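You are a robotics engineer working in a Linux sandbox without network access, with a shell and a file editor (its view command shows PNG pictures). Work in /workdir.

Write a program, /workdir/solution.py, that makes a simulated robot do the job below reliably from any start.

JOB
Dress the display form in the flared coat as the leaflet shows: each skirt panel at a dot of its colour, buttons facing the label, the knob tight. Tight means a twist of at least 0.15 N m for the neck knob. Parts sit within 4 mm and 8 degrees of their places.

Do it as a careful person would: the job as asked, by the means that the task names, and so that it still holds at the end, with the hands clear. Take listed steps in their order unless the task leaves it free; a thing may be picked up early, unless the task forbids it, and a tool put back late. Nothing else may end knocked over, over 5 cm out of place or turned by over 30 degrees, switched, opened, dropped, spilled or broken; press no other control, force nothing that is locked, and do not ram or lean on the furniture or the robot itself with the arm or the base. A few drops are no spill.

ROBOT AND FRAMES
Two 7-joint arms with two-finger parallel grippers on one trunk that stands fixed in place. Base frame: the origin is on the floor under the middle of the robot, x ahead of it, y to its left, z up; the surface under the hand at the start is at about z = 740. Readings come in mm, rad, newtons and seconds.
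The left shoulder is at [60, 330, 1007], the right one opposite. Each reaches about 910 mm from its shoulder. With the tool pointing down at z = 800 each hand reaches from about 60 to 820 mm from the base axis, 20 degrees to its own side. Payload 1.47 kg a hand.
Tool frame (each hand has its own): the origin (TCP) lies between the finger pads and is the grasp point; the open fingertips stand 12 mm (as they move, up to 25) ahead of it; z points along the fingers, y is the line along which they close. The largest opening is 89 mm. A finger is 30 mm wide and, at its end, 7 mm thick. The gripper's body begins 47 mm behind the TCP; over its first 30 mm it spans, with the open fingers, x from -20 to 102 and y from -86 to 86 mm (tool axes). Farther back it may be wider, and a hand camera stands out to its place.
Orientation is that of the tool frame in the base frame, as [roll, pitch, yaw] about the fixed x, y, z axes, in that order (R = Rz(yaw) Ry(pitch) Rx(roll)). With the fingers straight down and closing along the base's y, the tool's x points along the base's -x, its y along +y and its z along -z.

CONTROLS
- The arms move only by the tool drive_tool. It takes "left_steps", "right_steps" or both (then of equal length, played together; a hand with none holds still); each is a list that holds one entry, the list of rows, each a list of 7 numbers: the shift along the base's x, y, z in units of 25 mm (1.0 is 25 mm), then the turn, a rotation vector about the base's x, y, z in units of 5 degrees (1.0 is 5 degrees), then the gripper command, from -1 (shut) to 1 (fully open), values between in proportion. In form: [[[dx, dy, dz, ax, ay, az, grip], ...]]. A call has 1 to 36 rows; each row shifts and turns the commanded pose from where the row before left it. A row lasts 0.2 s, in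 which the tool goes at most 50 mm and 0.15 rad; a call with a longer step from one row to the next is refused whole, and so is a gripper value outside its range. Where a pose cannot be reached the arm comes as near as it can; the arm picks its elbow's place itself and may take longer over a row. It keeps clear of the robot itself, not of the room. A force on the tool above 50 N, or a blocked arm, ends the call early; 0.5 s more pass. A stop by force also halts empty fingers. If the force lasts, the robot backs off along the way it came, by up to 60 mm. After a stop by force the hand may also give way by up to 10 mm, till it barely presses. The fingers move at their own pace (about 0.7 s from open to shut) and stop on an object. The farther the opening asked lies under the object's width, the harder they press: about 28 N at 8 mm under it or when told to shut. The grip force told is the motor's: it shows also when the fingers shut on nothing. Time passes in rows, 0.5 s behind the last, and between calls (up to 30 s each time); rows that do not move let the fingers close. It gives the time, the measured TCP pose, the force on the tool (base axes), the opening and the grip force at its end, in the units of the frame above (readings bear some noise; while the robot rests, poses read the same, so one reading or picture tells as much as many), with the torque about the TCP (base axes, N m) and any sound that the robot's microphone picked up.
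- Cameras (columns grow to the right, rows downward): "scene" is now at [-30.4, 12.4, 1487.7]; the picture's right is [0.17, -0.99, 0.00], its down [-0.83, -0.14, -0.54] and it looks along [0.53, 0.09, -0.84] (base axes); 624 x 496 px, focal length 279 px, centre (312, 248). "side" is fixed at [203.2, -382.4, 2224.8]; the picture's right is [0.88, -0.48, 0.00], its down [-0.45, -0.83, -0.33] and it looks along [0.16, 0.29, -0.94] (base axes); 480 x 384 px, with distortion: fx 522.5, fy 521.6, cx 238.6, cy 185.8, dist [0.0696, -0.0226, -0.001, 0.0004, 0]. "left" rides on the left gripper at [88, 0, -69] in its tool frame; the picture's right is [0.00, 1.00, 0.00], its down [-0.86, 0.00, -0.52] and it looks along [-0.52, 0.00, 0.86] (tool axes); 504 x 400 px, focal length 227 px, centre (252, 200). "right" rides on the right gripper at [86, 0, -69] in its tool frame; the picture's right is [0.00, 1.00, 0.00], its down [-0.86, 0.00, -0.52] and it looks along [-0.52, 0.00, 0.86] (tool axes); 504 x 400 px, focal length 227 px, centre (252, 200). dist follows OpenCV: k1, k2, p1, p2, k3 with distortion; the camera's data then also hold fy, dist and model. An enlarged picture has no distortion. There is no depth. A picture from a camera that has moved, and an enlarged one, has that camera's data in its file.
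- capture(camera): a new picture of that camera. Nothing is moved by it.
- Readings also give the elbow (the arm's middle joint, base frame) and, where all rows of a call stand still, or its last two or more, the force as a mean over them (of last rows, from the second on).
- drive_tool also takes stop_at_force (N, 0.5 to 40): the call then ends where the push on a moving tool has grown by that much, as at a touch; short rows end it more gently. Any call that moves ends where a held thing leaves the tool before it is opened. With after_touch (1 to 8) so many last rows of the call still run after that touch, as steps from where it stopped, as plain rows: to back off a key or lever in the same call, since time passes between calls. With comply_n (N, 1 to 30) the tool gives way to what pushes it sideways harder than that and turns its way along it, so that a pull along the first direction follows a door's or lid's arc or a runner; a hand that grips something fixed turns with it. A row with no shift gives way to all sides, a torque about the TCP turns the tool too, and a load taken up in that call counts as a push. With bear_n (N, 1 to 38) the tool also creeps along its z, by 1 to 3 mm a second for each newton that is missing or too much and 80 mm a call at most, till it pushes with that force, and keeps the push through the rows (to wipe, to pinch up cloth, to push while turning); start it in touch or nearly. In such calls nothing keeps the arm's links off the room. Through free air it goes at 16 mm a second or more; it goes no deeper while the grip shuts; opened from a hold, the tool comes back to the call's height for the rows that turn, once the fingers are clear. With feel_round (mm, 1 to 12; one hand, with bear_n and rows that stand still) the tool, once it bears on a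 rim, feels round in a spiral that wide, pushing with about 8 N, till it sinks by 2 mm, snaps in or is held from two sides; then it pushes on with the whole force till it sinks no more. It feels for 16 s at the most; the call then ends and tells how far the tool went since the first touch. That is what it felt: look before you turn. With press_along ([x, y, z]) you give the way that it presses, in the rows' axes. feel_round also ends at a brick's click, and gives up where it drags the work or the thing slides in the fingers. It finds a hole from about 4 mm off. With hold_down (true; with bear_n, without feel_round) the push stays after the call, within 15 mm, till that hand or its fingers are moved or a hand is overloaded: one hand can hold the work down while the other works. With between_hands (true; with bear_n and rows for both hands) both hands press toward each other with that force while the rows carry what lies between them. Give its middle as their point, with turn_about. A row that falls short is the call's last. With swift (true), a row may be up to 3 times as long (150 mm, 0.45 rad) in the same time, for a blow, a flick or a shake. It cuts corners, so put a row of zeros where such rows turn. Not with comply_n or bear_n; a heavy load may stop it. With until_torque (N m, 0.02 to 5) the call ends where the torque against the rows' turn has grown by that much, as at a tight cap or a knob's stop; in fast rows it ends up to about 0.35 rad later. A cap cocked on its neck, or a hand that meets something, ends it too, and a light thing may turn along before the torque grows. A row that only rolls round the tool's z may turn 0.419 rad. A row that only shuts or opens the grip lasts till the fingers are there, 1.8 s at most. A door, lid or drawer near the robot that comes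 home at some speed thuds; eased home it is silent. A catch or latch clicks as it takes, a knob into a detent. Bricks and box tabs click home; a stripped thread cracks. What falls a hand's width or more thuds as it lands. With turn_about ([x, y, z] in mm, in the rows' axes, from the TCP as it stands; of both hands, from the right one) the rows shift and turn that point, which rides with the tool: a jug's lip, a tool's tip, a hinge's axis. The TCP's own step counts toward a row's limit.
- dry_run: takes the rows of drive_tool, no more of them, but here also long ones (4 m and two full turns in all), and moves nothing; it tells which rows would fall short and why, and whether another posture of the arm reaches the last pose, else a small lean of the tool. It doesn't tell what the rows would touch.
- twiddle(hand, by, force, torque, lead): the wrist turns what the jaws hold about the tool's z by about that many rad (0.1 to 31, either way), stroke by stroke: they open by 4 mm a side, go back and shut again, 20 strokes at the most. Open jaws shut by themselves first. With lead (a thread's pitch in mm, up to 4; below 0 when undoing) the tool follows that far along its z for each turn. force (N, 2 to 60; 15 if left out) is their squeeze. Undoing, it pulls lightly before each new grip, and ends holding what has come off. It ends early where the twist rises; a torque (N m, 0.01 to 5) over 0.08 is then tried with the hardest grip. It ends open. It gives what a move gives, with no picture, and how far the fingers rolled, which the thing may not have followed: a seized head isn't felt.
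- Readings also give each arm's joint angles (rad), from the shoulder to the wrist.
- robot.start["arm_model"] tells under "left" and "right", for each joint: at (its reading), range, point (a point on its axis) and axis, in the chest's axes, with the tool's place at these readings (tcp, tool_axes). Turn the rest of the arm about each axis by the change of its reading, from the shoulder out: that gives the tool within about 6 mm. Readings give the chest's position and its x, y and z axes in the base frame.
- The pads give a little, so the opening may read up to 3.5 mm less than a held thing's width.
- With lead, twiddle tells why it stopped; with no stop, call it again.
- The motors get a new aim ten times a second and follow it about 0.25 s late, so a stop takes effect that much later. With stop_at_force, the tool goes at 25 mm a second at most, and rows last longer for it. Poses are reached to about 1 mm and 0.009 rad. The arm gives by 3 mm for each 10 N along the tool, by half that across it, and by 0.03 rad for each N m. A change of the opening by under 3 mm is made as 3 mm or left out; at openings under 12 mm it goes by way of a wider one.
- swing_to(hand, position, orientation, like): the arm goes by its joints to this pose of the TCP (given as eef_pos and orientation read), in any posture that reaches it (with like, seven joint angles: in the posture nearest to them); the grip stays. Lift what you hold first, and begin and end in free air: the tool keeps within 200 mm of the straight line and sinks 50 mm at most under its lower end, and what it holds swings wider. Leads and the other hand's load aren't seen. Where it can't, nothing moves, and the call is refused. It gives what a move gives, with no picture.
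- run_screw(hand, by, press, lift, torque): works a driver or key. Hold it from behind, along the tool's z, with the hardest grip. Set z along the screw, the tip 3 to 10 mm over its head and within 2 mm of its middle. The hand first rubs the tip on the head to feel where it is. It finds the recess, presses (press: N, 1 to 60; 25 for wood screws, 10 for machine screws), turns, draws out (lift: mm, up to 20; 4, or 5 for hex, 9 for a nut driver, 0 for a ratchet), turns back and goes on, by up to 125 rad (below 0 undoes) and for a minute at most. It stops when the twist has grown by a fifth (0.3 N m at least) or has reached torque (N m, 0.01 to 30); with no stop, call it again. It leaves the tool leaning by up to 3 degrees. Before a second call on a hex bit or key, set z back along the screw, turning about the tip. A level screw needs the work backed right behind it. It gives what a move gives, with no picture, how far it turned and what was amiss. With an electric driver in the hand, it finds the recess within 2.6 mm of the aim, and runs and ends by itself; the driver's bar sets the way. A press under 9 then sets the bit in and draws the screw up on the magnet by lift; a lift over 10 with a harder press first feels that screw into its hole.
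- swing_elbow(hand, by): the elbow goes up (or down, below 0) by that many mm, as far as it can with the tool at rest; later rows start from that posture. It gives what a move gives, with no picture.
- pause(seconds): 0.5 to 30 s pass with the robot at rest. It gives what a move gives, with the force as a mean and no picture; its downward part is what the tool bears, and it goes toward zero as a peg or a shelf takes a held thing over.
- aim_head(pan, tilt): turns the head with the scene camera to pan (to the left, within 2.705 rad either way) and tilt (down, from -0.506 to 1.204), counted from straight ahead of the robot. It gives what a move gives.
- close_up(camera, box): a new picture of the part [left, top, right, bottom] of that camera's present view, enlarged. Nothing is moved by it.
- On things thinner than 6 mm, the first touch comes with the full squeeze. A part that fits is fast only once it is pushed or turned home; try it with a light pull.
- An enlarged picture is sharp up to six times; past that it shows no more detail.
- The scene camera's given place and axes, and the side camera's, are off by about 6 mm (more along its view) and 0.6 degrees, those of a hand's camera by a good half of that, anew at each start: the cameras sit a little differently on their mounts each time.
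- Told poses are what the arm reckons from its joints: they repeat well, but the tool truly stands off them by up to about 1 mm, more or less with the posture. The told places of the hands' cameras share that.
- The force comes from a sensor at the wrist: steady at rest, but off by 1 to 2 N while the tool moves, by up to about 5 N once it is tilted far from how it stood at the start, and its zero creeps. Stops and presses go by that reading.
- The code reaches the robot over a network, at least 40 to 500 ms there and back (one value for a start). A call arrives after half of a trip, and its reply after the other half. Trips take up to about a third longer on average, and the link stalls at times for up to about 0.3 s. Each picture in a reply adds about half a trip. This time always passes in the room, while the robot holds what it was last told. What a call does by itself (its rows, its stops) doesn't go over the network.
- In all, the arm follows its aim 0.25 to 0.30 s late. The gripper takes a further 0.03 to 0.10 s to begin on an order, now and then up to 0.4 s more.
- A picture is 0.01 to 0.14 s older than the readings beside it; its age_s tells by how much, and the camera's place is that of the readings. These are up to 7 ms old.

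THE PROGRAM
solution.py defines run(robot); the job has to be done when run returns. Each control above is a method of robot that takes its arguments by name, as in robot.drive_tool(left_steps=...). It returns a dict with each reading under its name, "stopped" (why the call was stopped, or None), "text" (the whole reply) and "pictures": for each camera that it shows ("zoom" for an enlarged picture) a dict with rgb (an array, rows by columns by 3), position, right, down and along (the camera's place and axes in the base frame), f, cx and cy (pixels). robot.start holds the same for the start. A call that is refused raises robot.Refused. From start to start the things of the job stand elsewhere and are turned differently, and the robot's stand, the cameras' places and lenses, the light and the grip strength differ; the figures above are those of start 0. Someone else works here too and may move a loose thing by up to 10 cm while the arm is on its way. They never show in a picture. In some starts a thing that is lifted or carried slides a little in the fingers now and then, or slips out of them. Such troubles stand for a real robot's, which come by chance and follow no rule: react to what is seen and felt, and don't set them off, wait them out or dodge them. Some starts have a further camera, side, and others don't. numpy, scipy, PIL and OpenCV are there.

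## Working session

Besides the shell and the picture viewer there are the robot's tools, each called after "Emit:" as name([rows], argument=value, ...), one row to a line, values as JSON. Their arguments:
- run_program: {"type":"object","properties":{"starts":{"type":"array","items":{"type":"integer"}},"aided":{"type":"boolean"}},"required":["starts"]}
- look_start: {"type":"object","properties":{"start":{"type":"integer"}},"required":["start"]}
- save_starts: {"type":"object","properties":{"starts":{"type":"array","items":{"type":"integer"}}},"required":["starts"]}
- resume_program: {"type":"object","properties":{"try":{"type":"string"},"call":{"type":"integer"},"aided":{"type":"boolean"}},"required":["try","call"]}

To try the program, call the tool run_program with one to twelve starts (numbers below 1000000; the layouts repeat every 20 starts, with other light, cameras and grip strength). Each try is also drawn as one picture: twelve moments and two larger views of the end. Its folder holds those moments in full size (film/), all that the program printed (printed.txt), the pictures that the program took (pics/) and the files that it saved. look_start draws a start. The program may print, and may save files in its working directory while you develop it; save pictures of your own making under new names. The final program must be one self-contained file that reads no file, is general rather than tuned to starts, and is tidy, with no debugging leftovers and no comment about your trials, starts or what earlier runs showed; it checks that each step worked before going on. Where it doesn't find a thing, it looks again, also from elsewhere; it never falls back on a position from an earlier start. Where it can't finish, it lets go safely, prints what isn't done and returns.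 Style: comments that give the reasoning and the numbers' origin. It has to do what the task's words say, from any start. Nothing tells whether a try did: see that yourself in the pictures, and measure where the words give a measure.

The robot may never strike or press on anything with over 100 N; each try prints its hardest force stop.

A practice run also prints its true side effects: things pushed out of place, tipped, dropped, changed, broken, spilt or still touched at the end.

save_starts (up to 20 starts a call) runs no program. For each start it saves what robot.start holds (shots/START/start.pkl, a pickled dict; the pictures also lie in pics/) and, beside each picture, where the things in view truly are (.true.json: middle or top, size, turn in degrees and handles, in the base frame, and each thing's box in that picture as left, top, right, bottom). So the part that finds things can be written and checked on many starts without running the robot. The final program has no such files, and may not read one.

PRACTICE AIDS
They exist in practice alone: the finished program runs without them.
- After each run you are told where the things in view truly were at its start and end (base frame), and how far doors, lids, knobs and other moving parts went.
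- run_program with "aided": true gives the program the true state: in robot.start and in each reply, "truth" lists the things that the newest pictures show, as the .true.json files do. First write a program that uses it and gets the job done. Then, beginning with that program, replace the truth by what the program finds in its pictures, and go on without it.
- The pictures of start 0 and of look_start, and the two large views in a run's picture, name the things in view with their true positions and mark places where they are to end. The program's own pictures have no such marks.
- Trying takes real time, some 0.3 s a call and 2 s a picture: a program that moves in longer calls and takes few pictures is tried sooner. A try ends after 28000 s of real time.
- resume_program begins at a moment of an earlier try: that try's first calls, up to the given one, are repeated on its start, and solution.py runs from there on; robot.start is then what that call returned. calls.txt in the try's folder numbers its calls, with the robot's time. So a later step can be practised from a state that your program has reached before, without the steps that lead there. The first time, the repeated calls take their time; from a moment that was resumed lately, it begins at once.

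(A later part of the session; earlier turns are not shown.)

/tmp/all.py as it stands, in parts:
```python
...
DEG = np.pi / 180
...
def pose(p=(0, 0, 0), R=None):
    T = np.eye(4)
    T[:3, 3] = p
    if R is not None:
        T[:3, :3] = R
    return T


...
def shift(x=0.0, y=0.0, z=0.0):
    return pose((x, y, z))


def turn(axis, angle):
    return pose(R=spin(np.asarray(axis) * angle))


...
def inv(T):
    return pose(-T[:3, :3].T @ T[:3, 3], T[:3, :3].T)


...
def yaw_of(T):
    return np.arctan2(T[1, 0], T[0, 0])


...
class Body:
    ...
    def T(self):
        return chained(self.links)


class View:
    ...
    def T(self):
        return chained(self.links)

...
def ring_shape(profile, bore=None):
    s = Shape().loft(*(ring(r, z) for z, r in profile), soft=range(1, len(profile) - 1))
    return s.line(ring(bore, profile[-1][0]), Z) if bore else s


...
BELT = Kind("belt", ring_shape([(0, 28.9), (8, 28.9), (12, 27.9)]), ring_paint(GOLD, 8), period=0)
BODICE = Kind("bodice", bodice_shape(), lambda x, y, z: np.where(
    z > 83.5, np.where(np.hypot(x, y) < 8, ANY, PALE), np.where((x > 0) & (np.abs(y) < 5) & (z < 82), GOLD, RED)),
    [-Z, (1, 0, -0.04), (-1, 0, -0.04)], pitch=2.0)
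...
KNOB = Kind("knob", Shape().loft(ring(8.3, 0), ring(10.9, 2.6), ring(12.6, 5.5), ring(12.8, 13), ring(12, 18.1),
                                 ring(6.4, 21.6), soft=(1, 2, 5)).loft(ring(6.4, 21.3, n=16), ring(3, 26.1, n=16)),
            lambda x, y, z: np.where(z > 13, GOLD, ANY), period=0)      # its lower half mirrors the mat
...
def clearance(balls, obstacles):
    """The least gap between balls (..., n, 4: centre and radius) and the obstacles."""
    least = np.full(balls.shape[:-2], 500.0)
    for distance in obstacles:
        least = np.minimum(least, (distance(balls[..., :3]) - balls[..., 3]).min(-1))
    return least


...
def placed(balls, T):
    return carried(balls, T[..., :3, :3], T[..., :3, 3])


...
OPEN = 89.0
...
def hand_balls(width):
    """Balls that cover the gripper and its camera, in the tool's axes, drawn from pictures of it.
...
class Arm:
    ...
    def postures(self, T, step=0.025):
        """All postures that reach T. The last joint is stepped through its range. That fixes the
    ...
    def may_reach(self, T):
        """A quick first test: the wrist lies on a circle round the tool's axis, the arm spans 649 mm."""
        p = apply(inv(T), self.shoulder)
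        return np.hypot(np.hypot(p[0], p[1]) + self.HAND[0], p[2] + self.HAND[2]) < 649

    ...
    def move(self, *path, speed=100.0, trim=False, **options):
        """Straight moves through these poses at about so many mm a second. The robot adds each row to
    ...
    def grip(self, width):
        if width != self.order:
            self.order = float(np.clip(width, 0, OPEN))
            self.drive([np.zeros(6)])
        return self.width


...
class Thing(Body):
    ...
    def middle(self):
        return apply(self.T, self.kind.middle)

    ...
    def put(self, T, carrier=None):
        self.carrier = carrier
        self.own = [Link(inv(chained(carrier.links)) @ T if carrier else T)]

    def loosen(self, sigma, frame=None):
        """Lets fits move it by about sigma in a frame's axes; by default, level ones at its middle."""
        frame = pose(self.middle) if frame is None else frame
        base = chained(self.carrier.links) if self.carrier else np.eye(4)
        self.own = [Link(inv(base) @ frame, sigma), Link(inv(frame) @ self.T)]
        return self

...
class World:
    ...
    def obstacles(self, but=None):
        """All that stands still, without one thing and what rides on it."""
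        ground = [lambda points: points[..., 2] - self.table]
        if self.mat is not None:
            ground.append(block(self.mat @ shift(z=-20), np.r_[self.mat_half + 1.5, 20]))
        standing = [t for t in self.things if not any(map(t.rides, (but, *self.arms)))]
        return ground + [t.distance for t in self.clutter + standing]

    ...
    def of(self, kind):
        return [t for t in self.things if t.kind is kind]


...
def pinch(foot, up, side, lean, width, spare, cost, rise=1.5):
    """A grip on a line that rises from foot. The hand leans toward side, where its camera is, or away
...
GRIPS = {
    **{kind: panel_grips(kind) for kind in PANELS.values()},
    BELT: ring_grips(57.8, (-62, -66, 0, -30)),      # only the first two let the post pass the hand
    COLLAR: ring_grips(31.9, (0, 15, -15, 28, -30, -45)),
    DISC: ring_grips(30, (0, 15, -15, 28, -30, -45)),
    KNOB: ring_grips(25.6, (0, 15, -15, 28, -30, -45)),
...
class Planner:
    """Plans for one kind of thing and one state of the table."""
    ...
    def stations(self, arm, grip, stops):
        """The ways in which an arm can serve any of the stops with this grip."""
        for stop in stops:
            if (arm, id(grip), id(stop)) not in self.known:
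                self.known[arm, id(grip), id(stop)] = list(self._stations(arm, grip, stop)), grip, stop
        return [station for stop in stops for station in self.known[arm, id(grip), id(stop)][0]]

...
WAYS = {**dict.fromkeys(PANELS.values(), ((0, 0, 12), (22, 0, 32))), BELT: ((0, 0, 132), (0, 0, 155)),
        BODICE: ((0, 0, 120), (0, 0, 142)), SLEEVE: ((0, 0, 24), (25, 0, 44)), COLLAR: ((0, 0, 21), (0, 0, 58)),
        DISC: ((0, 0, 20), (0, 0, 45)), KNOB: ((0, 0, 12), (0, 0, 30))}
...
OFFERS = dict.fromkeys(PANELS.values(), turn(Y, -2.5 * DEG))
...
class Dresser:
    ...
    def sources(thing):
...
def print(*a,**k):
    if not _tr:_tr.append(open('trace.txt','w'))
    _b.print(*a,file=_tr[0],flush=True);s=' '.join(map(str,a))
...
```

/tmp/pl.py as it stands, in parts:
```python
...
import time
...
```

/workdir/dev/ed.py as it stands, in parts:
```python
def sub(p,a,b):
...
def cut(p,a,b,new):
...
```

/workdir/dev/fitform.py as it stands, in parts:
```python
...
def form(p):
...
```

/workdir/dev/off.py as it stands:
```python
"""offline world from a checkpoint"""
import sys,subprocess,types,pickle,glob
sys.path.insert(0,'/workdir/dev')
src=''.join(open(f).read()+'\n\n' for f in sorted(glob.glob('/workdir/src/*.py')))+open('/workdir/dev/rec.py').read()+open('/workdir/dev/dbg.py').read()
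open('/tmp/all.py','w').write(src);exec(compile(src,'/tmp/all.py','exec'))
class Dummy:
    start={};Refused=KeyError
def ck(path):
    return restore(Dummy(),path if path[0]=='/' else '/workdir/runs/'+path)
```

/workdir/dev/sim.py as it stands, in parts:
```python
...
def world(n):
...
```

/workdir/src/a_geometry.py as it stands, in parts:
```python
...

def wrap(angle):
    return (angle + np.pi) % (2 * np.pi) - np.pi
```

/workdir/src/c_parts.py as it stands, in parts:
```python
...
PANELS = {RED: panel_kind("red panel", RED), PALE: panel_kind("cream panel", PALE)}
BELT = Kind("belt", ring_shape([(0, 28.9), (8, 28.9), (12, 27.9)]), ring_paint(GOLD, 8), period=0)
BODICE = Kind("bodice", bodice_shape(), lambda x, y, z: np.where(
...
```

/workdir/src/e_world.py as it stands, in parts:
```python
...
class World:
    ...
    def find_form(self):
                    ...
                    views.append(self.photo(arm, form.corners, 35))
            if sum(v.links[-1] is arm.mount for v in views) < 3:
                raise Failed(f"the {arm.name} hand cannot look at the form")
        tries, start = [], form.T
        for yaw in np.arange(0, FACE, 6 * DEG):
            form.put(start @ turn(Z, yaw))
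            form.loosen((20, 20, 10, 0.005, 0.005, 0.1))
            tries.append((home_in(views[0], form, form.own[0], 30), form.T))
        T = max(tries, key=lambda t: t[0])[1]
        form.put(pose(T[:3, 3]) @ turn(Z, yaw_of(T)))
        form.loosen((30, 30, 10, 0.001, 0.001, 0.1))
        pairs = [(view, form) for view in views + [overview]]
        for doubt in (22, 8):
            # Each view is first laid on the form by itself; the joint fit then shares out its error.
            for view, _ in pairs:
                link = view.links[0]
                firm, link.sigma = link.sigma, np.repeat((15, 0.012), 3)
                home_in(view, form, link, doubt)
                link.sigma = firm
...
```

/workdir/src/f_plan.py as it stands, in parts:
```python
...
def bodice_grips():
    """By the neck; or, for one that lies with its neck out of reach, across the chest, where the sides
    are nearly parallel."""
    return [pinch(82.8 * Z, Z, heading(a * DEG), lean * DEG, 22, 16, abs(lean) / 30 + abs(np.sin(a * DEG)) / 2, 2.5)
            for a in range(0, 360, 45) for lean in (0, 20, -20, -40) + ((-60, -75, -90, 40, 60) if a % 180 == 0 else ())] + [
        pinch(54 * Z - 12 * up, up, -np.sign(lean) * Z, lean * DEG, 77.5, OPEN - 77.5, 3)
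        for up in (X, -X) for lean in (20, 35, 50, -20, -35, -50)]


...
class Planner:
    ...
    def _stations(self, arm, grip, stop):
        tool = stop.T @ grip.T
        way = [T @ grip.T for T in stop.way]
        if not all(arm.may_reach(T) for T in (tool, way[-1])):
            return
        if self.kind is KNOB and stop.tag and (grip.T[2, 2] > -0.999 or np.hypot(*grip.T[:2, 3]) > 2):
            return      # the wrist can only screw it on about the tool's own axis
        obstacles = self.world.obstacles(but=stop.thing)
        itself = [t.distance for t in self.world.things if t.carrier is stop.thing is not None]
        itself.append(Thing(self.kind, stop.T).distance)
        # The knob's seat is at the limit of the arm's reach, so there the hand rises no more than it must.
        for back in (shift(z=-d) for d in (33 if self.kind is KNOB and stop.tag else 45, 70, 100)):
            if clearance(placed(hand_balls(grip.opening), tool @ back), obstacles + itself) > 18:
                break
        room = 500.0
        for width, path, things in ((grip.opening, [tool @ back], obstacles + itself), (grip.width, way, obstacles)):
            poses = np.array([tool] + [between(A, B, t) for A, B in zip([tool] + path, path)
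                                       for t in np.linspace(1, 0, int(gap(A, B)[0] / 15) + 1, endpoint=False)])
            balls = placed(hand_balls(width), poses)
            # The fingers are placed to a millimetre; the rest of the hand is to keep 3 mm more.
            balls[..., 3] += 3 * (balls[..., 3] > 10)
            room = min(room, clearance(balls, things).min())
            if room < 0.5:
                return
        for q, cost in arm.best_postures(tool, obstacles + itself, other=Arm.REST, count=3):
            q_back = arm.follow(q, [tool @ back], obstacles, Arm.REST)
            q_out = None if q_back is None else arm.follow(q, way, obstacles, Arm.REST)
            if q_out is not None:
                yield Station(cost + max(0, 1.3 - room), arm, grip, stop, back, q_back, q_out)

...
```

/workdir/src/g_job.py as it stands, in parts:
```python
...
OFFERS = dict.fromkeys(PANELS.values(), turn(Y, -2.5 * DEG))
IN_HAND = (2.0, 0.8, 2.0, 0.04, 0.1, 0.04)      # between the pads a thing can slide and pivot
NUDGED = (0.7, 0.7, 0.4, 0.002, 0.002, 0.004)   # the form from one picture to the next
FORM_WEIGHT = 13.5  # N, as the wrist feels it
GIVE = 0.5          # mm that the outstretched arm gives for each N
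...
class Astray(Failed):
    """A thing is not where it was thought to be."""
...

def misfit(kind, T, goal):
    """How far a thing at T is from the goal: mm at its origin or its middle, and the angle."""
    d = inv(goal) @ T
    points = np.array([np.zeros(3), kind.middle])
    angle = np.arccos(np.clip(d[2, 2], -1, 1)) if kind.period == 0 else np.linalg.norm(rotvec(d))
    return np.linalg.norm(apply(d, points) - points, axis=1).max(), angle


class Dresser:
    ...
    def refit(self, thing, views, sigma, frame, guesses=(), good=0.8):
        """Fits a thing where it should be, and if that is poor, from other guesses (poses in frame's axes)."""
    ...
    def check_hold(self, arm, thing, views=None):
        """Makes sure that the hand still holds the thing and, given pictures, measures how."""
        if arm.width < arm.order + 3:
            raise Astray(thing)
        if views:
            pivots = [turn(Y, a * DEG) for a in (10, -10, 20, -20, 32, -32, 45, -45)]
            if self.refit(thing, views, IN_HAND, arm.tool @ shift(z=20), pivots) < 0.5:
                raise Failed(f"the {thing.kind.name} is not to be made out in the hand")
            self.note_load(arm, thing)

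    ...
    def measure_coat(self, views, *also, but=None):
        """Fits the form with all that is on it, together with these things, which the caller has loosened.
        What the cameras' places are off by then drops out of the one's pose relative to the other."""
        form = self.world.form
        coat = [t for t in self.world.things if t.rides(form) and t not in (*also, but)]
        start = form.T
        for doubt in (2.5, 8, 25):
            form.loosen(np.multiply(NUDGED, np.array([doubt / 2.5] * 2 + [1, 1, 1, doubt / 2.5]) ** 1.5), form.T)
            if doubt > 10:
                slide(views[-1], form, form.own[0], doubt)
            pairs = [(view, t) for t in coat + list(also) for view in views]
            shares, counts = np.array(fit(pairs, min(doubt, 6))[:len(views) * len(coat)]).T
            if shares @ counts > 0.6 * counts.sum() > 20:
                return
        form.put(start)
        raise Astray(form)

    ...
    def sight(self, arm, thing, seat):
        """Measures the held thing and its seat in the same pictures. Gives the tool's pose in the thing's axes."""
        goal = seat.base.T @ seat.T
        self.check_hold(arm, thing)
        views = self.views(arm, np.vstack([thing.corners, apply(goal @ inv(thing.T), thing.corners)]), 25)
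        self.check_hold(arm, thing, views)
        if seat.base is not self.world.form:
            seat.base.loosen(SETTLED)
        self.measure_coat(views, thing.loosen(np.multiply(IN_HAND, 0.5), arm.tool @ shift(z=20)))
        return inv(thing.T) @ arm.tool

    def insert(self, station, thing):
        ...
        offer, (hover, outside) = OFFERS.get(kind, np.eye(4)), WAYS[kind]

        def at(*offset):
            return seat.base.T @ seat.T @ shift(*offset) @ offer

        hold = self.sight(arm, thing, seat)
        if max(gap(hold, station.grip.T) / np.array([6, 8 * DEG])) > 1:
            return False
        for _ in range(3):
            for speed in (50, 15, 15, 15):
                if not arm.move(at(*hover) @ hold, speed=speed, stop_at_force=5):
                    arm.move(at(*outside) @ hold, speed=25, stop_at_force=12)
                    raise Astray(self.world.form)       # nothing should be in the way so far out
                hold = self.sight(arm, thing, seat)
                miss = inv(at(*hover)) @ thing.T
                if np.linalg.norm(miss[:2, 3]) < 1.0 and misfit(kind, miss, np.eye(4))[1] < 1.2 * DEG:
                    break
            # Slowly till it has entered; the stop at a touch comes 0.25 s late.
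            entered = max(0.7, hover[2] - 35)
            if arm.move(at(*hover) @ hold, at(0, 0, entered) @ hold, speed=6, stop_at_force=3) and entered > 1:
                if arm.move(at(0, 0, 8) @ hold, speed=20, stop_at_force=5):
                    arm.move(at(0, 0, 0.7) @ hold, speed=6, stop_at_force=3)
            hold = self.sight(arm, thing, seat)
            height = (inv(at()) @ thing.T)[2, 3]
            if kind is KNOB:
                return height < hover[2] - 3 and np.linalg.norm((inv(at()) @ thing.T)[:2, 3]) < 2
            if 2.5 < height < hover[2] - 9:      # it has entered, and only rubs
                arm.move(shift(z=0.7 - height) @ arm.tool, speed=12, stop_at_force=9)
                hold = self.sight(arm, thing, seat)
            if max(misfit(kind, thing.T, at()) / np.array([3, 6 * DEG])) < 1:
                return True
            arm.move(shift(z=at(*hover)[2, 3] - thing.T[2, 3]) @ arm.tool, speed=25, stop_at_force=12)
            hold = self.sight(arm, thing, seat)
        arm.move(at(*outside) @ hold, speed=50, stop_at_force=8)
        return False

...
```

```bash
cd /workdir; cat > /tmp/e.py <<'E'
exec(open('/workdir/dev/ed.py').read())
sub(C,"ring_shape([(0, 28.9), (8, 28.9), (12, 27.9)])","ring_shape([(0, 28.9), (8, 28.9), (12, 27.9)], 8.1)")
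sub(G,'''IN_HAND = (2.0, 0.8, 2.0, 0.04, 0.1, 0.04)      # between the pads a thing can slide and pivot
NUDGED = (0.7, 0.7, 0.4, 0.002, 0.002, 0.004)   # the form from one picture to the next
''','''NUDGED = (0.7, 0.7, 0.4, 0.001, 0.001, 0.004)   # the form from one picture to the next
# Pins and slots catch within about 1.5 mm. If the aim by sight has missed, the next ones lie round it.
AIMS = ((0, 0), (1.2, 0), (-1.2, 0), (0, 1.2), (0, -1.2))
''')
sub(G,'''def misfit(kind, T, goal):''','''def in_hand(kind):
    """How far a thing may slide and pivot between the pads. The belt is seen face on, where its tilt
    hardly shows, so one fit may change that only a little."""
    return np.array((2.0, 0.8, 2.0) + ((0.015,) * 3 if kind is BELT else (0.04, 0.1, 0.04)))


def misfit(kind, T, goal):''')
sub(G,"self.refit(thing, views, IN_HAND, arm","self.refit(thing, views, in_hand(thing.kind), arm")
sub(G,"thing.loosen(np.multiply(IN_HAND, 0.5), arm","thing.loosen(in_hand(thing.kind) / 2, arm")
sub(G,'''        start = form.T
        for doubt in (2.5, 8, 25):
''','''        start = form.T
        for doubt in (2.5, 8, 25):
            form.put(level(form.T))
''')
sub(A,'''def wrap(angle):''','''def level(T):
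    return pose(T[:3, 3]) @ turn(Z, yaw_of(T))


def wrap(angle):''')
sub(E,'''        T = max(tries, key=lambda t: t[0])[1]
        form.put(pose(T[:3, 3]) @ turn(Z, yaw_of(T)))
''','''        form.put(level(max(tries, key=lambda t: t[0])[1]))
''')
cut(G,'''        for _ in range(3):
            for speed in (50, 15, 15, 15):''','''            if kind is KNOB:
                return height''','''        for aim in AIMS:
            for speed in (50, 15, 15, 15):
                if not arm.move(at(*aim, hover) @ hold, speed=speed, stop_at_force=5):
                    arm.move(at(*outside) @ hold, speed=25, stop_at_force=12)
                    raise Astray(self.world.form)       # nothing should be in the way so far out
                hold = self.sight(arm, thing, seat)
                miss = inv(at(*aim, hover)) @ thing.T
                if np.linalg.norm(miss[:2, 3]) < 1.0 and misfit(kind, miss, np.eye(4))[1] < 1.2 * DEG:
                    break
            # Slowly till it has entered; the stop at a touch comes 0.25 s late.
            entered = max(0.7, hover - 35)
            if arm.move(at(*aim, hover) @ hold, at(*aim, entered) @ hold, speed=6, stop_at_force=3) and entered > 1:
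                if arm.move(at(*aim, 8) @ hold, speed=20, stop_at_force=5):
                    arm.move(at(*aim, 0.7) @ hold, speed=6, stop_at_force=3)
            hold = self.sight(arm, thing, seat)
''')
E
python3 /tmp/e.py; cat dev/ed.py; sed -n '/def insert/,/def lay_down/p' src/g_job.py
```

```text
def sub(p,a,b):
    p='/workdir/'+p;s=open(p).read();assert s.count(a)==1,(p,s.count(a),a);open(p,'w').write(s.replace(a,b))
def cut(p,a,b,new):
    p='/workdir/'+p;s=open(p).read();i=s.index(a);j=s.index(b,i) if b else len(s);open(p,'w').write(s[:i]+new+s[j:])
A,B,C,D,E,F,G,H=['src/'+n+'.py' for n in 'a_geometry b_vision c_parts d_arm e_world f_plan g_job h_job'.split()]
    def insert(self, station, thing):
        """Lines a held thing up over its seat by sight and lowers it. Tells whether it is home."""
        arm, seat, kind = station.arm, station.stop.tag, thing.kind
        offer, (hover, outside) = OFFERS.get(kind, np.eye(4)), WAYS[kind]

        def at(*offset):
            return seat.base.T @ seat.T @ shift(*offset) @ offer

        hold = self.sight(arm, thing, seat)
        if max(gap(hold, station.grip.T) / np.array([6, 8 * DEG])) > 1:
            return False
        for aim in AIMS:
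            for speed in (50, 15, 15, 15):
                if not arm.move(at(*aim, hover) @ hold, speed=speed, stop_at_force=5):
                    arm.move(at(*outside) @ hold, speed=25, stop_at_force=12)
                    raise Astray(self.world.form)       # nothing should be in the way so far out
                hold = self.sight(arm, thing, seat)
                miss = inv(at(*aim, hover)) @ thing.T
                if np.linalg.norm(miss[:2, 3]) < 1.0 and misfit(kind, miss, np.eye(4))[1] < 1.2 * DEG:
                    break
            # Slowly till it has entered; the stop at a touch comes 0.25 s late.
            entered = max(0.7, hover - 35)
            if arm.move(at(*aim, hover) @ hold, at(*aim, entered) @ hold, speed=6, stop_at_force=3) and entered > 1:
                if arm.move(at(*aim, 8) @ hold, speed=20, stop_at_force=5):
                    arm.move(at(*aim, 0.7) @ hold, speed=6, stop_at_force=3)
            hold = self.sight(arm, thing, seat)
            if kind is KNOB:
                return height < hover[2] - 3 and np.linalg.norm((inv(at()) @ thing.T)[:2, 3]) < 2
            if 2.5 < height < hover[2] - 9:      # it has entered, and only rubs
                arm.move(shift(z=0.7 - height) @ arm.tool, speed=12, stop_at_force=9)
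                hold = self.sight(arm, thing, seat)
            if max(misfit(kind, thing.T, at()) / np.array([3, 6 * DEG])) < 1:
                return True
            arm.move(shift(z=at(*hover)[2, 3] - thing.T[2, 3]) @ arm.tool, speed=25, stop_at_force=12)
            hold = self.sight(arm, thing, seat)
        arm.move(at(*outside) @ hold, speed=50, stop_at_force=8)
        return False

    def lay_down(self, station, thing):
```

```bash
cd /workdir; for f in runs/028_*/trace.txt runs/025_*/trace.txt runs/024_*/trace.txt; do grep -m1 -B3 twiddle $f | grep "sight\|stopped" | cut -c1-120; done
```

```text
[655]    stopped: row 11 (left hand): the force on the tool changed by as much as  [ 0.6 -0.3 -0.3]
[657 1098s]   sight [-0.   0.2  5.  -0.2 -0.5 -0.5] F [ 0.6 -0.3 -0.3] w 25.6
[632]    stopped: row 10 (left hand): the force on the tool changed by as much as  [-0.2  0.9  0.5]
[633 1086s]   sight [-0.4  0.1  4.8 -0.  -0.6 -0.4] F [-0.2  0.9  0.5] w 25.6
[698]    stopped: row 9 (left hand): the force on the tool changed by as much as w [ 0.3 -0.5  0.1]
[699 1228s]   sight [-0.8 -0.2  4.6  0.1 -0.5 -0.4] F [ 0.3 -0.5  0.1] w 25.9
[689]    stopped: row 8 (right hand): the force on the tool changed by as much as  [ 0.7 -0.4  0.3]
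[691 1288s]   sight [ 0.4  0.4  5.8 -0.2 -0.5  0.2] F [ 0.7 -0.4  0.3] w 26.0
[886]    stopped: row 8 (left hand): the force on the tool changed by as much as w [-1.1  0.5  0.6]
[888 1604s]   sight [ 1.1 -0.1  5.2  0.4 -0.4 -0.4] F [-1.1  0.5  0.6] w 25.6
[619]    stopped: stopped in row 8 (right hand): the force on the tool changed by as much as was asked; the commanded po
[620 1248s]   sight [-0.2  0.   5.8  0.  -0.4 -0.3] F [-0.5 -0.3  0.1] w 25.9
[587]    stopped: stopped in row 9 (right hand): the force on the tool changed by as much as was asked; the commanded po
[588 924s]   sight [ 0.5 -0.2  5.4  0.1 -0.3  0.3] F [-1.8 -0.6 -0.3] w 25.9
```

```bash
cd /workdir; cat > /tmp/e.py <<'E'
exec(open('/workdir/dev/ed.py').read())
sub(G,"offer, (hover, outside) = OFFERS.get(kind, np.eye(4)), WAYS[kind]","offer, ((_, _, hover), outside) = OFFERS.get(kind, np.eye(4)), WAYS[kind]")
cut(G,'''            if kind is KNOB:
                return height''','''            hold = self.sight(arm, thing, seat)
        arm.move(at(*outside) @ hold, speed=50''','''            height = (inv(at()) @ thing.T)[2, 3]
            if 2.5 < height < hover - 9:        # it has entered, and only rubs
                arm.move(shift(z=0.7 - height) @ arm.tool, speed=12, stop_at_force=9)
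                hold = self.sight(arm, thing, seat)
            # It drops the last bit when the fingers open, but the knob stays on the start of its thread.
            home = at(0, 0, np.clip(height, 0, 4 if kind is KNOB else 2))
            if max(misfit(kind, thing.T, home) / np.array([3, 6 * DEG])) < 1:
                return True
            arm.move(shift(z=at(0, 0, hover)[2, 3] - thing.T[2, 3]) @ arm.tool, speed=25, stop_at_force=12)
''')
sub(F,'''            return      # the wrist can only screw it on about the tool's own axis
''','''            return      # the wrist can only screw it on about the tool's own axis
        if self.kind is BODICE and stop.tag and grip.T[2, 0] > 0.8:
            return      # with the camera on top of a level hand, the hand would hide the form
''')
sub(F,'''        pinch(54 * Z - 12 * up, up, -np.sign(lean) * Z, lean * DEG, 77.5, OPEN - 77.5, 3)
        for up in (X, -X) for lean in (20, 35, 50, -20, -35, -50)]''','''        pinch(z * Z - 12 * up, up, -np.sign(lean) * Z, lean * DEG, width, min(14, OPEN - width), cost)
        for z, width, cost in ((54, 77.5, 3), (36, 71.5, 4)) for up in (X, -X) for lean in (20, 35, 50, -20, -35, -50)]''')
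E
python3 /tmp/e.py; cat > /tmp/a.py <<'E'
exec(open('/tmp/pl.py').read())
for c in ('028_start109/ck0469.pkl','028_start109/ck0481.pkl','028_start109/ck0485.pkl','028_start115/ck0465.pkl'):
    d=ck(c);w=d.world;b=w.of(BODICE)[0];pl=Planner(w,BODICE);src=d.sources(b);print(b.middle.round(),b.T[2,:3].round(2),b.T[:3,2].round(2))
    a=w.arms[0];print('  take',[(i,round(float(min(s.cost for s in S)),1)) for i,g in enumerate(GRIPS[BODICE]) if (S:=pl.stations(a,g,src))])
d=ck('028_start109/ck0481.pkl');w=d.world;b=w.of(BODICE)[0];a=w.arms[0]
for i,g in enumerate(GRIPS[BODICE]):
    T=b.T@g.T
    if i>41 and T[2,2]<0:print(i,g.T[:3,3].round(),T[:3,2].round(2),a.may_reach(T),len(a.postures(T)),len(a.postures(shift(z=45)@T)),[round(float(clearance(placed(hand_balls(g.opening),T),[o])),1) for o in w.obstacles(but=b)[:4]],round(float(clearance(placed(hand_balls(g.opening),T),[b.distance])),1))
E
python3 /tmp/a.py
```

```text
[843. 372. 763.] [0.91 0.42 0.05] [ 0.99 -0.14  0.05]
  take []
[837. 370. 766.] [0.91 0.41 0.04] [ 0.99 -0.14  0.04]
  take []
[837. 369. 766.] [0.91 0.4  0.04] [ 0.99 -0.14  0.04]
  take [(46, 3.5), (57, 1.9)]
[793. 435. 767.] [-0.94  0.35  0.05] [0.99 0.09 0.05]
  take [(48, 0.2), (51, 0.2), (52, 0.8), (63, 0.0)]
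42 [10.  0. 57.] [ 0.32 -0.43 -0.84] True 19 39 [1.2, 38.3, 29.6, 26.8] 5.9
43 [11.  0. 55.] [ 0.55 -0.41 -0.72] True 97 100 [1.0, 10.6, 32.2, 30.8] 5.7
44 [11.  0. 52.] [ 0.75 -0.37 -0.55] True 180 178 [-10.0, -19.0, 34.6, 35.2] -5.4
45 [10.  0. 57.] [ 0.32 -0.43 -0.84] True 23 42 [1.2, 63.4, 29.6, 26.8] 5.9
46 [11.  0. 55.] [ 0.55 -0.41 -0.72] True 122 120 [1.0, 46.0, 32.2, 30.8] 6.9
47 [11.  0. 52.] [ 0.75 -0.37 -0.55] True 209 205 [0.3, 23.5, 34.6, 35.2] 7.0
54 [12.  0. 39.] [ 0.32 -0.43 -0.84] True 63 60 [1.5, 39.1, 33.3, 42.4] 6.3
55 [13.  0. 36.] [ 0.55 -0.41 -0.72] True 109 103 [1.3, 11.1, 35.9, 46.4] 7.7
56 [13.  0. 33.] [ 0.75 -0.37 -0.55] True 201 195 [-9.8, -18.8, 41.8, 50.9] 8.4
57 [12.  0. 39.] [ 0.32 -0.43 -0.84] True 76 88 [1.5, 46.5, 33.3, 42.4] 6.3
58 [13.  0. 36.] [ 0.55 -0.41 -0.72] True 134 132 [1.3, 36.2, 35.9, 46.4] 7.7
59 [13.  0. 33.] [ 0.75 -0.37 -0.55] True 224 219 [0.5, 21.3, 41.8, 50.9] 8.4
```

```bash
cd /workdir; ls; wc -l src/*; cat dev/mk.sh; cat dev/simall.py; cat /tmp/pl.py
```

```text
__pycache__
dev
pics
runs
shots
solution.py
src
start0
    90 src/a_geometry.py
   406 src/b_vision.py
   152 src/c_parts.py
   394 src/d_arm.py
   501 src/e_world.py
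   153 src/f_plan.py
   370 src/g_job.py
   303 src/h_job.py
  2369 total
#!/bin/bash
# mk.sh letters tail-file...
cd /workdir; L=$1; shift
: > solution.py
for f in src/*.py; do b=$(basename $f); if [[ $L == *${b:0:1}* ]]; then cat $f >> solution.py; printf '\n\n' >> solution.py; fi; done
cat "$@" >> solution.py
"""ideal-robot run of the whole plan on the 20 layouts"""
exec(open('/workdir/dev/off.py').read());print=_b.print
import json,time
class Fake:
    n=0;Refused=KeyError
    def __init__(s,n):s.start=pickle.load(open(f'/workdir/shots/{n}/start.pkl','rb'))
def truth(n):
    T={}
    for f in glob.glob(f'/workdir/shots/{n}/pics/*.true.json'):
        for t in json.load(open(f))['things']:T[(t['name'],*t['centre'])]=t
    return list(T.values())
def setq(a,q):
    T=a.tool_at(q);now=a.rig.now;now[a.name+'_joint angles']=q;now[a.name+'_eef_pos']=T[:3,3];now[a.name+'_orientation']=Rotation.from_matrix(T[:3,:3]).as_euler('xyz');a.aim=T
def job(n):
    d=Job(Fake(n));w=d.world;tr=truth(n)
    P=np.array([t['centre'] for t in tr if 'panel' in t['name']]);F=np.array([round((P[:,0].min()+152-10)/50)*50+10,(P[:,1].min()+P[:,1].max())/2])
    w.mat=shift(F[0]-20,F[1],749);w.mat_half=np.array([178.5,438.5])
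    w.form=Thing(FORM,shift(*F,765)@turn(Z,np.pi));w.things=[w.form];w.faces={RED:range(0,10,2),PALE:range(1,10,2)}
    for c,s in((RED,1),(PALE,-1)):
        for k in range(5):
            K=PANELS[c];R=K.rests[0];dd=-apply(R,(0,0,0))[:2];yaw=s*np.pi/2-np.arctan2(dd[1],dd[0])
            w.things.append(Thing(K,shift(F[0]-152+66*k,F[1]+s*213,749)@turn(Z,yaw)@R))
    rack=Thing(RACK,shift(F[0]+60,F[1]+365,749));rack.shape=RACK.bulk;w.things+=[rack]+[Thing(SLEEVE,rack.T@h) for h in HOOKS]
    for t in tr:
        K={'waist belt':BELT,'coat bodice':BODICE,'stand collar':COLLAR,'neck disc':DISC}.get(t['name'])
        if K:
            c=t['centre'];T=shift(c[0],c[1],749)@turn(Z,(t['yaw']+(90 if K is BODICE else 0))*DEG)@K.rests[1 if t['tilt']>60 else 0]
            if t['tilt']<60:
                m=apply(T,K.middle);o=unit([w.beyond_mat(m+e)-w.beyond_mat(m) for e in np.eye(3)]);T=pose(m)@turn(np.cross(Z,o),t['tilt']*DEG)@pose(-m)@T
            w.things.append(Thing(K,w.set_down(K,T)))
    w.things.append(Thing(KNOB,w.set_down(KNOB,shift(F[0]+130,F[1]-315,749))))
    w.clutter=[Shape().loft(ring(95,740,at=(F[0]+325,F[1]+510),n=12),ring(70,815,at=(F[0]+325,F[1]+510),n=12)),
        Shape().loft(rectangle(-8,260,-214,214,0),rectangle(150,260,-214,214,260),T=shift(F[0]+225,F[1]+20,740)@turn(Z,-6*DEG))]
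    for a in w.arms:setq(a,Arm.REST)
    return d,F
def ideal(d,log):
    w=d.world
    def swing(a,q,what):
        if a.route(q,w.obstacles()) is None:log.append('NOROUTE-'+what)
        setq(a,q)
    def clasp(st):
        t=st.stop.thing;a=st.arm;setq(a.other,Arm.REST);d.rig.now[a.name+'_width']=st.grip.opening;swing(a,st.q_back,'take')
        d.rig.now[a.name+'_width']=st.grip.width;setq(a,st.q_out);d.grip=st.grip;t.seat=None;t.put(a.tool@inv(st.grip.T),a);d.note_load(a,t)
        if t is not w.form:log.append(f'{t.kind.name[:2]}{a.name[0].upper()}{[i for i,h in enumerate(GRIPS[t.kind]) if h.T is st.grip.T][0]}'+('' if d.offers else '*'))
        return True
    def leave(st,t,T,c=None):
        a=st.arm;t.put(T,c);a.load=np.zeros((0,4));setq(a,st.q_back);d.rig.now[a.name+'_width']=st.grip.opening
    def haul(st):
        T=shift(z=-6)@st.stop.way[-1];log.append(f'turn{wrap(yaw_of(T)-yaw_of(st.stop.T))/DEG:.0f}');a=st.arm;w.form.put(T);a.load=np.zeros((0,4))
        setq(a,a.follow(st.q_out,[st.stop.way[-1]@st.grip.T@st.back],[],Arm.REST));w.park(a)
    def insert(st,t):
        t.put(st.stop.tag.base.T@st.stop.tag.T,st.arm)
        if st.cost>2:log[-1]+=f'({st.cost:.0f})'
        return True
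    def lay(st,t):swing(st.arm,st.q_out,'lay');leave(st,t,st.stop.T)
    def screw(st,t):leave(st,t,t.T,w.form);t.sits=True
    def again(t):raise Failed('no plan '+t.kind.name)
    d.clasp=clasp;d.lift=lambda st:0;d.haul=haul;d.insert=insert;d.lay_down=lay;d.screw=screw;d.find_again=again
    d.release=lambda st,t,c=None:leave(st,t,t.T,c);d.inspect=lambda a,t:True;d.check_hold=lambda *a:0;d.views=lambda *a:0;d.review=lambda k:0
    w.survey=lambda:0;w.find_form_again=lambda x:0;d.deliver=types.MethodType(_deliver,d);d.move_form=types.MethodType(_mf,d)
    for a in w.arms:a.swing=(lambda a:lambda q,o:swing(a,q,'swing'))(a)
g0={};exec(compile(''.join(open(f).read()+'\n\n' for f in sorted(glob.glob('/workdir/src/*.py'))),'s','exec'),g0)
_deliver=types.FunctionType(g0['Job'].deliver.__code__,globals());_mf=types.FunctionType(g0['Job'].move_form.__code__,globals())
if __name__=='__main__':
  for n in map(int,sys.argv[1:]):
    d,F=job(n);log=[];ideal(d,log);t0=time.time()
    try:d.work()
    except Failed as e:log.append('FAILED '+str(e))
    print(n,F,round(time.time()-t0),*log,flush=True)
exec(open('/workdir/dev/off.py').read());print=_b.print
import time
def fetch_plan(d,kind):
    out=[]
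    d.clasp=lambda st:out.append(st)
    d.move_form=lambda a,p:out.append(('turn',round(a/DEG)))
    rel=d.relay
    def relay(*a):
        r=rel(*a);print('  relay',r and round(r.cost,1), r and hasattr(r,'leave') and (r.leave.stop.T[:3,3].round(),r.leave.stop.T[2,:3].round(2)));return r
    d.relay=relay
    t0=time.time()
    try:d.fetch(kind)
    except Failed as e:out.append(str(e))
    s=out[0];print(kind.name,s if not isinstance(s,Station) else (s.arm.name,round(s.cost,1),[i for i,h in enumerate(GRIPS[kind]) if h.T is s.grip.T],d.offers),round(time.time()-t0),'s')
    return s
```

```bash
cd /workdir; cat src/f_plan.py
```

```text
# ---------------------------------------------------------------------------------------------
# Planning: which arm takes a thing, and how, so that it can also put it where it goes
# ---------------------------------------------------------------------------------------------

# T is the tool's pose in the thing's axes; the fingers come and go at the opening.
Grip = namedtuple("Grip", "T width opening cost")
# A pose T at which a thing is taken or left, and the poses by which it gets from there to free air.
Stop = namedtuple("Stop", "T way thing tag", defaults=(None, None))
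# How an arm serves a stop: the step by which the open hand backs off to free air, its posture there,
# and its posture at the end of the way.
Station = namedtuple("Station", "cost arm grip stop back q_back q_out")
Transfer = namedtuple("Transfer", "cost take leave")


def pinch(foot, up, side, lean, width, spare, cost, rise=1.5):
    """A grip on a line that rises from foot. The hand leans toward side, where its camera is, or away
    from it. The pads' lowest corner stays rise above foot, with the line well inside the pads."""
    up, side, way = unit(up), unit(side), 1 if lean >= 0 else -1
    back = np.cos(lean) * up + np.sin(lean) * side
    across = np.cos(lean) * side - np.sin(lean) * up
    corner = foot + rise * up + way * np.interp(abs(lean) / DEG, (0, 12, 45, 78, 90), (15, 7, 0, -7, -15)) * side
    return Grip(pose(corner - way * 15 * across + tip(width) * back, axes(-back, across)), width, width + spare, cost)


def panel_grips(kind):
    """By the rib, with the camera toward the tab: only so does it see the hole and the pin. One that
    lies rib down is taken by the edges of its narrow end, to be turned over."""
    out, slope = unit([1, 0, FLARE]), unit([-FLARE, 0, 1])
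    grips = [pinch(np.array([9.83 - FLARE * z, 0, z]), out, slope, lean * DEG, 10.1, 14, abs(lean) / 25 + extra)
             for z, extra in ((-45, 0), (-75, 0.6)) for lean in (0, 15, 28, 40, -15, -30, -45)]
    for rest in kind.rests[1:]:
        up, plate = rest[2, :3], np.array([8.8 + 22 * FLARE, 0, -22])
        foot, along = plate - apply(rest, plate)[2] * up, slope - (slope @ up) * up
        grips += [pinch(foot, up, np.sign(lean) * along, lean * DEG, 24.5, 20, 3) for lean in (30, 20, -50, -62)]
    return grips


def ring_grips(diameter, leans):
    return [pinch(np.zeros(3), Z, X, lean * DEG, diameter, 14, abs(lean) / 25 + extra, rise)
            for lean in leans for rise, extra in ((1.5, 0), (4.0, 1.5))]


def bodice_grips():
    """By the neck; or, for one that lies with its neck out of reach, across the chest, where the sides
    are nearly parallel."""
    return [pinch(82.8 * Z, Z, heading(a * DEG), lean * DEG, 22, 16, abs(lean) / 30 + abs(np.sin(a * DEG)) / 2, 2.5)
            for a in range(0, 360, 45) for lean in (0, 20, -20, -40) + ((-60, -75, -90, 40, 60) if a % 180 == 0 else ())] + [
        pinch(z * Z - 12 * up, up, -np.sign(lean) * Z, lean * DEG, width, min(14, OPEN - width), cost)
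        for z, width, cost in ((54, 77.5, 3), (36, 71.5, 4)) for up in (X, -X) for lean in (20, 35, 50, -20, -35, -50)]


def sleeve_grips():
    """By the top of the tube, from outside and above; obliquely, where the outside faces away from the
    robot; or, for one that lies, across the tube's lower part."""
    grips, axis = [], TUBE[:3, 2]
    for way in (1, -1):
        grips += [pinch(np.array([9.5, 0, -9]), X, way * Z, way * lean * DEG, 21.4, 12, abs(lean - 50) / 40 + (way < 0))
                  for lean in (0, 30, 50, 70, 90)]
        for side in (1, -1):
            out = TUBE[:3, :3] @ heading(side * 40 * DEG)
            grips += [pinch(apply(TUBE, (0, 0, -35)) - 7.5 * out, out, way * axis, way * lean * DEG, 20.3, 8, 2 - way / 2)
                      for lean in (25, 45, 60)]
            grips += [pinch(apply(TUBE, (0, -9.4 * side, -62)), side * Y, way * axis, lean * DEG, 19.5, 8, 3 + abs(lean) / 40)
                      for lean in (0, 25, -25, 45, -45)]
    return grips


GRIPS = {
    **{kind: panel_grips(kind) for kind in PANELS.values()},
    BELT: ring_grips(57.8, (-62, -66, 0, -30)),      # only the first two let the post pass the hand
    COLLAR: ring_grips(31.9, (0, 15, -15, 28, -30, -45)),
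    DISC: ring_grips(30, (0, 15, -15, 28, -30, -45)),
    KNOB: ring_grips(25.6, (0, 15, -15, 28, -30, -45)),
    BODICE: bodice_grips(),
    SLEEVE: sleeve_grips(),
    FORM: [pinch(196 * Z, Z, side, lean * DEG, width, 18, abs(lean) / 40 + extra, 0)
           for side, width, extra in ((Y, 7, 0), (-Y, 7, 0), (X, 12, 0.3), (-X, 12, 0.3)) for lean in (0, 25, -25, 45, -65)],
}


def variants(kind, T):
    """Round things may be held and seated at any turn."""
    return [T @ turn(Z, a * DEG) for a in (range(0, 360, 30) if kind.period == 0 else (0,))]


def carry_cost(arm, a, b):
    return 0.12 * np.abs(b - a).sum() + max(0.0, arm.strays(a, b) - 40) / 50


class Planner:
    """Plans for one kind of thing and one state of the table."""

    def __init__(self, world, kind):
        self.world, self.kind, self.known = world, kind, {}

    def stations(self, arm, grip, stops):
        """The ways in which an arm can serve any of the stops with this grip."""
        for stop in stops:
            if (arm, id(grip), id(stop)) not in self.known:
                self.known[arm, id(grip), id(stop)] = list(self._stations(arm, grip, stop)), grip, stop
        return [station for stop in stops for station in self.known[arm, id(grip), id(stop)][0]]

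    def _stations(self, arm, grip, stop):
        tool = stop.T @ grip.T
        way = [T @ grip.T for T in stop.way]
        if not all(arm.may_reach(T) for T in (tool, way[-1])):
            return
        if self.kind is KNOB and stop.tag and (grip.T[2, 2] > -0.999 or np.hypot(*grip.T[:2, 3]) > 2):
            return      # the wrist can only screw it on about the tool's own axis
        if self.kind is BODICE and stop.tag and grip.T[2, 0] > 0.8:
            return      # with the camera on top of a level hand, the hand would hide the form
        obstacles = self.world.obstacles(but=stop.thing)
        itself = [t.distance for t in self.world.things if t.carrier is stop.thing is not None]
        itself.append(Thing(self.kind, stop.T).distance)
        # The knob's seat is at the limit of the arm's reach, so there the hand rises no more than it must.
        for back in (shift(z=-d) for d in (33 if self.kind is KNOB and stop.tag else 45, 70, 100)):
            if clearance(placed(hand_balls(grip.opening), tool @ back), obstacles + itself) > 18:
                break
        room = 500.0
        for width, path, things in ((grip.opening, [tool @ back], obstacles + itself), (grip.width, way, obstacles)):
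            poses = np.array([tool] + [between(A, B, t) for A, B in zip([tool] + path, path)
                                       for t in np.linspace(1, 0, int(gap(A, B)[0] / 15) + 1, endpoint=False)])
            balls = placed(hand_balls(width), poses)
            # The fingers are placed to a millimetre; the rest of the hand is to keep 3 mm more.
            balls[..., 3] += 3 * (balls[..., 3] > 10)
            room = min(room, clearance(balls, things).min())
            if room < 0.5:
                return
        for q, cost in arm.best_postures(tool, obstacles + itself, other=Arm.REST, count=3):
            q_back = arm.follow(q, [tool @ back], obstacles, Arm.REST)
            q_out = None if q_back is None else arm.follow(q, way, obstacles, Arm.REST)
            if q_out is not None:
                yield Station(cost + max(0, 1.3 - room), arm, grip, stop, back, q_back, q_out)

    def delivery(self, arm, grip, targets):
        """The best station at which an arm can leave what it holds now, or None."""
        return min(self.stations(arm, grip, targets), default=None,
                   key=lambda station: station.cost + carry_cost(arm, arm.q, station.q_out))

    def transfer(self, sources, targets, grips):
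        """The cheapest way to take the thing at one of the sources and leave it at one of the targets."""
        best = None
        for grip in sorted(grips, key=lambda g: g.cost):
            if best and best.cost < grip.cost + 2:
                break
            for arm in self.world.arms:
                for take in self.stations(arm, grip, sources):
                    for leave in self.stations(arm, grip, targets):
                        cost = grip.cost + take.cost + leave.cost
                        if best is None or cost < best.cost:
                            cost += carry_cost(arm, take.q_out, leave.q_out)
                            best = Transfer(cost, take, leave) if best is None or cost < best.cost else best
        return best
```

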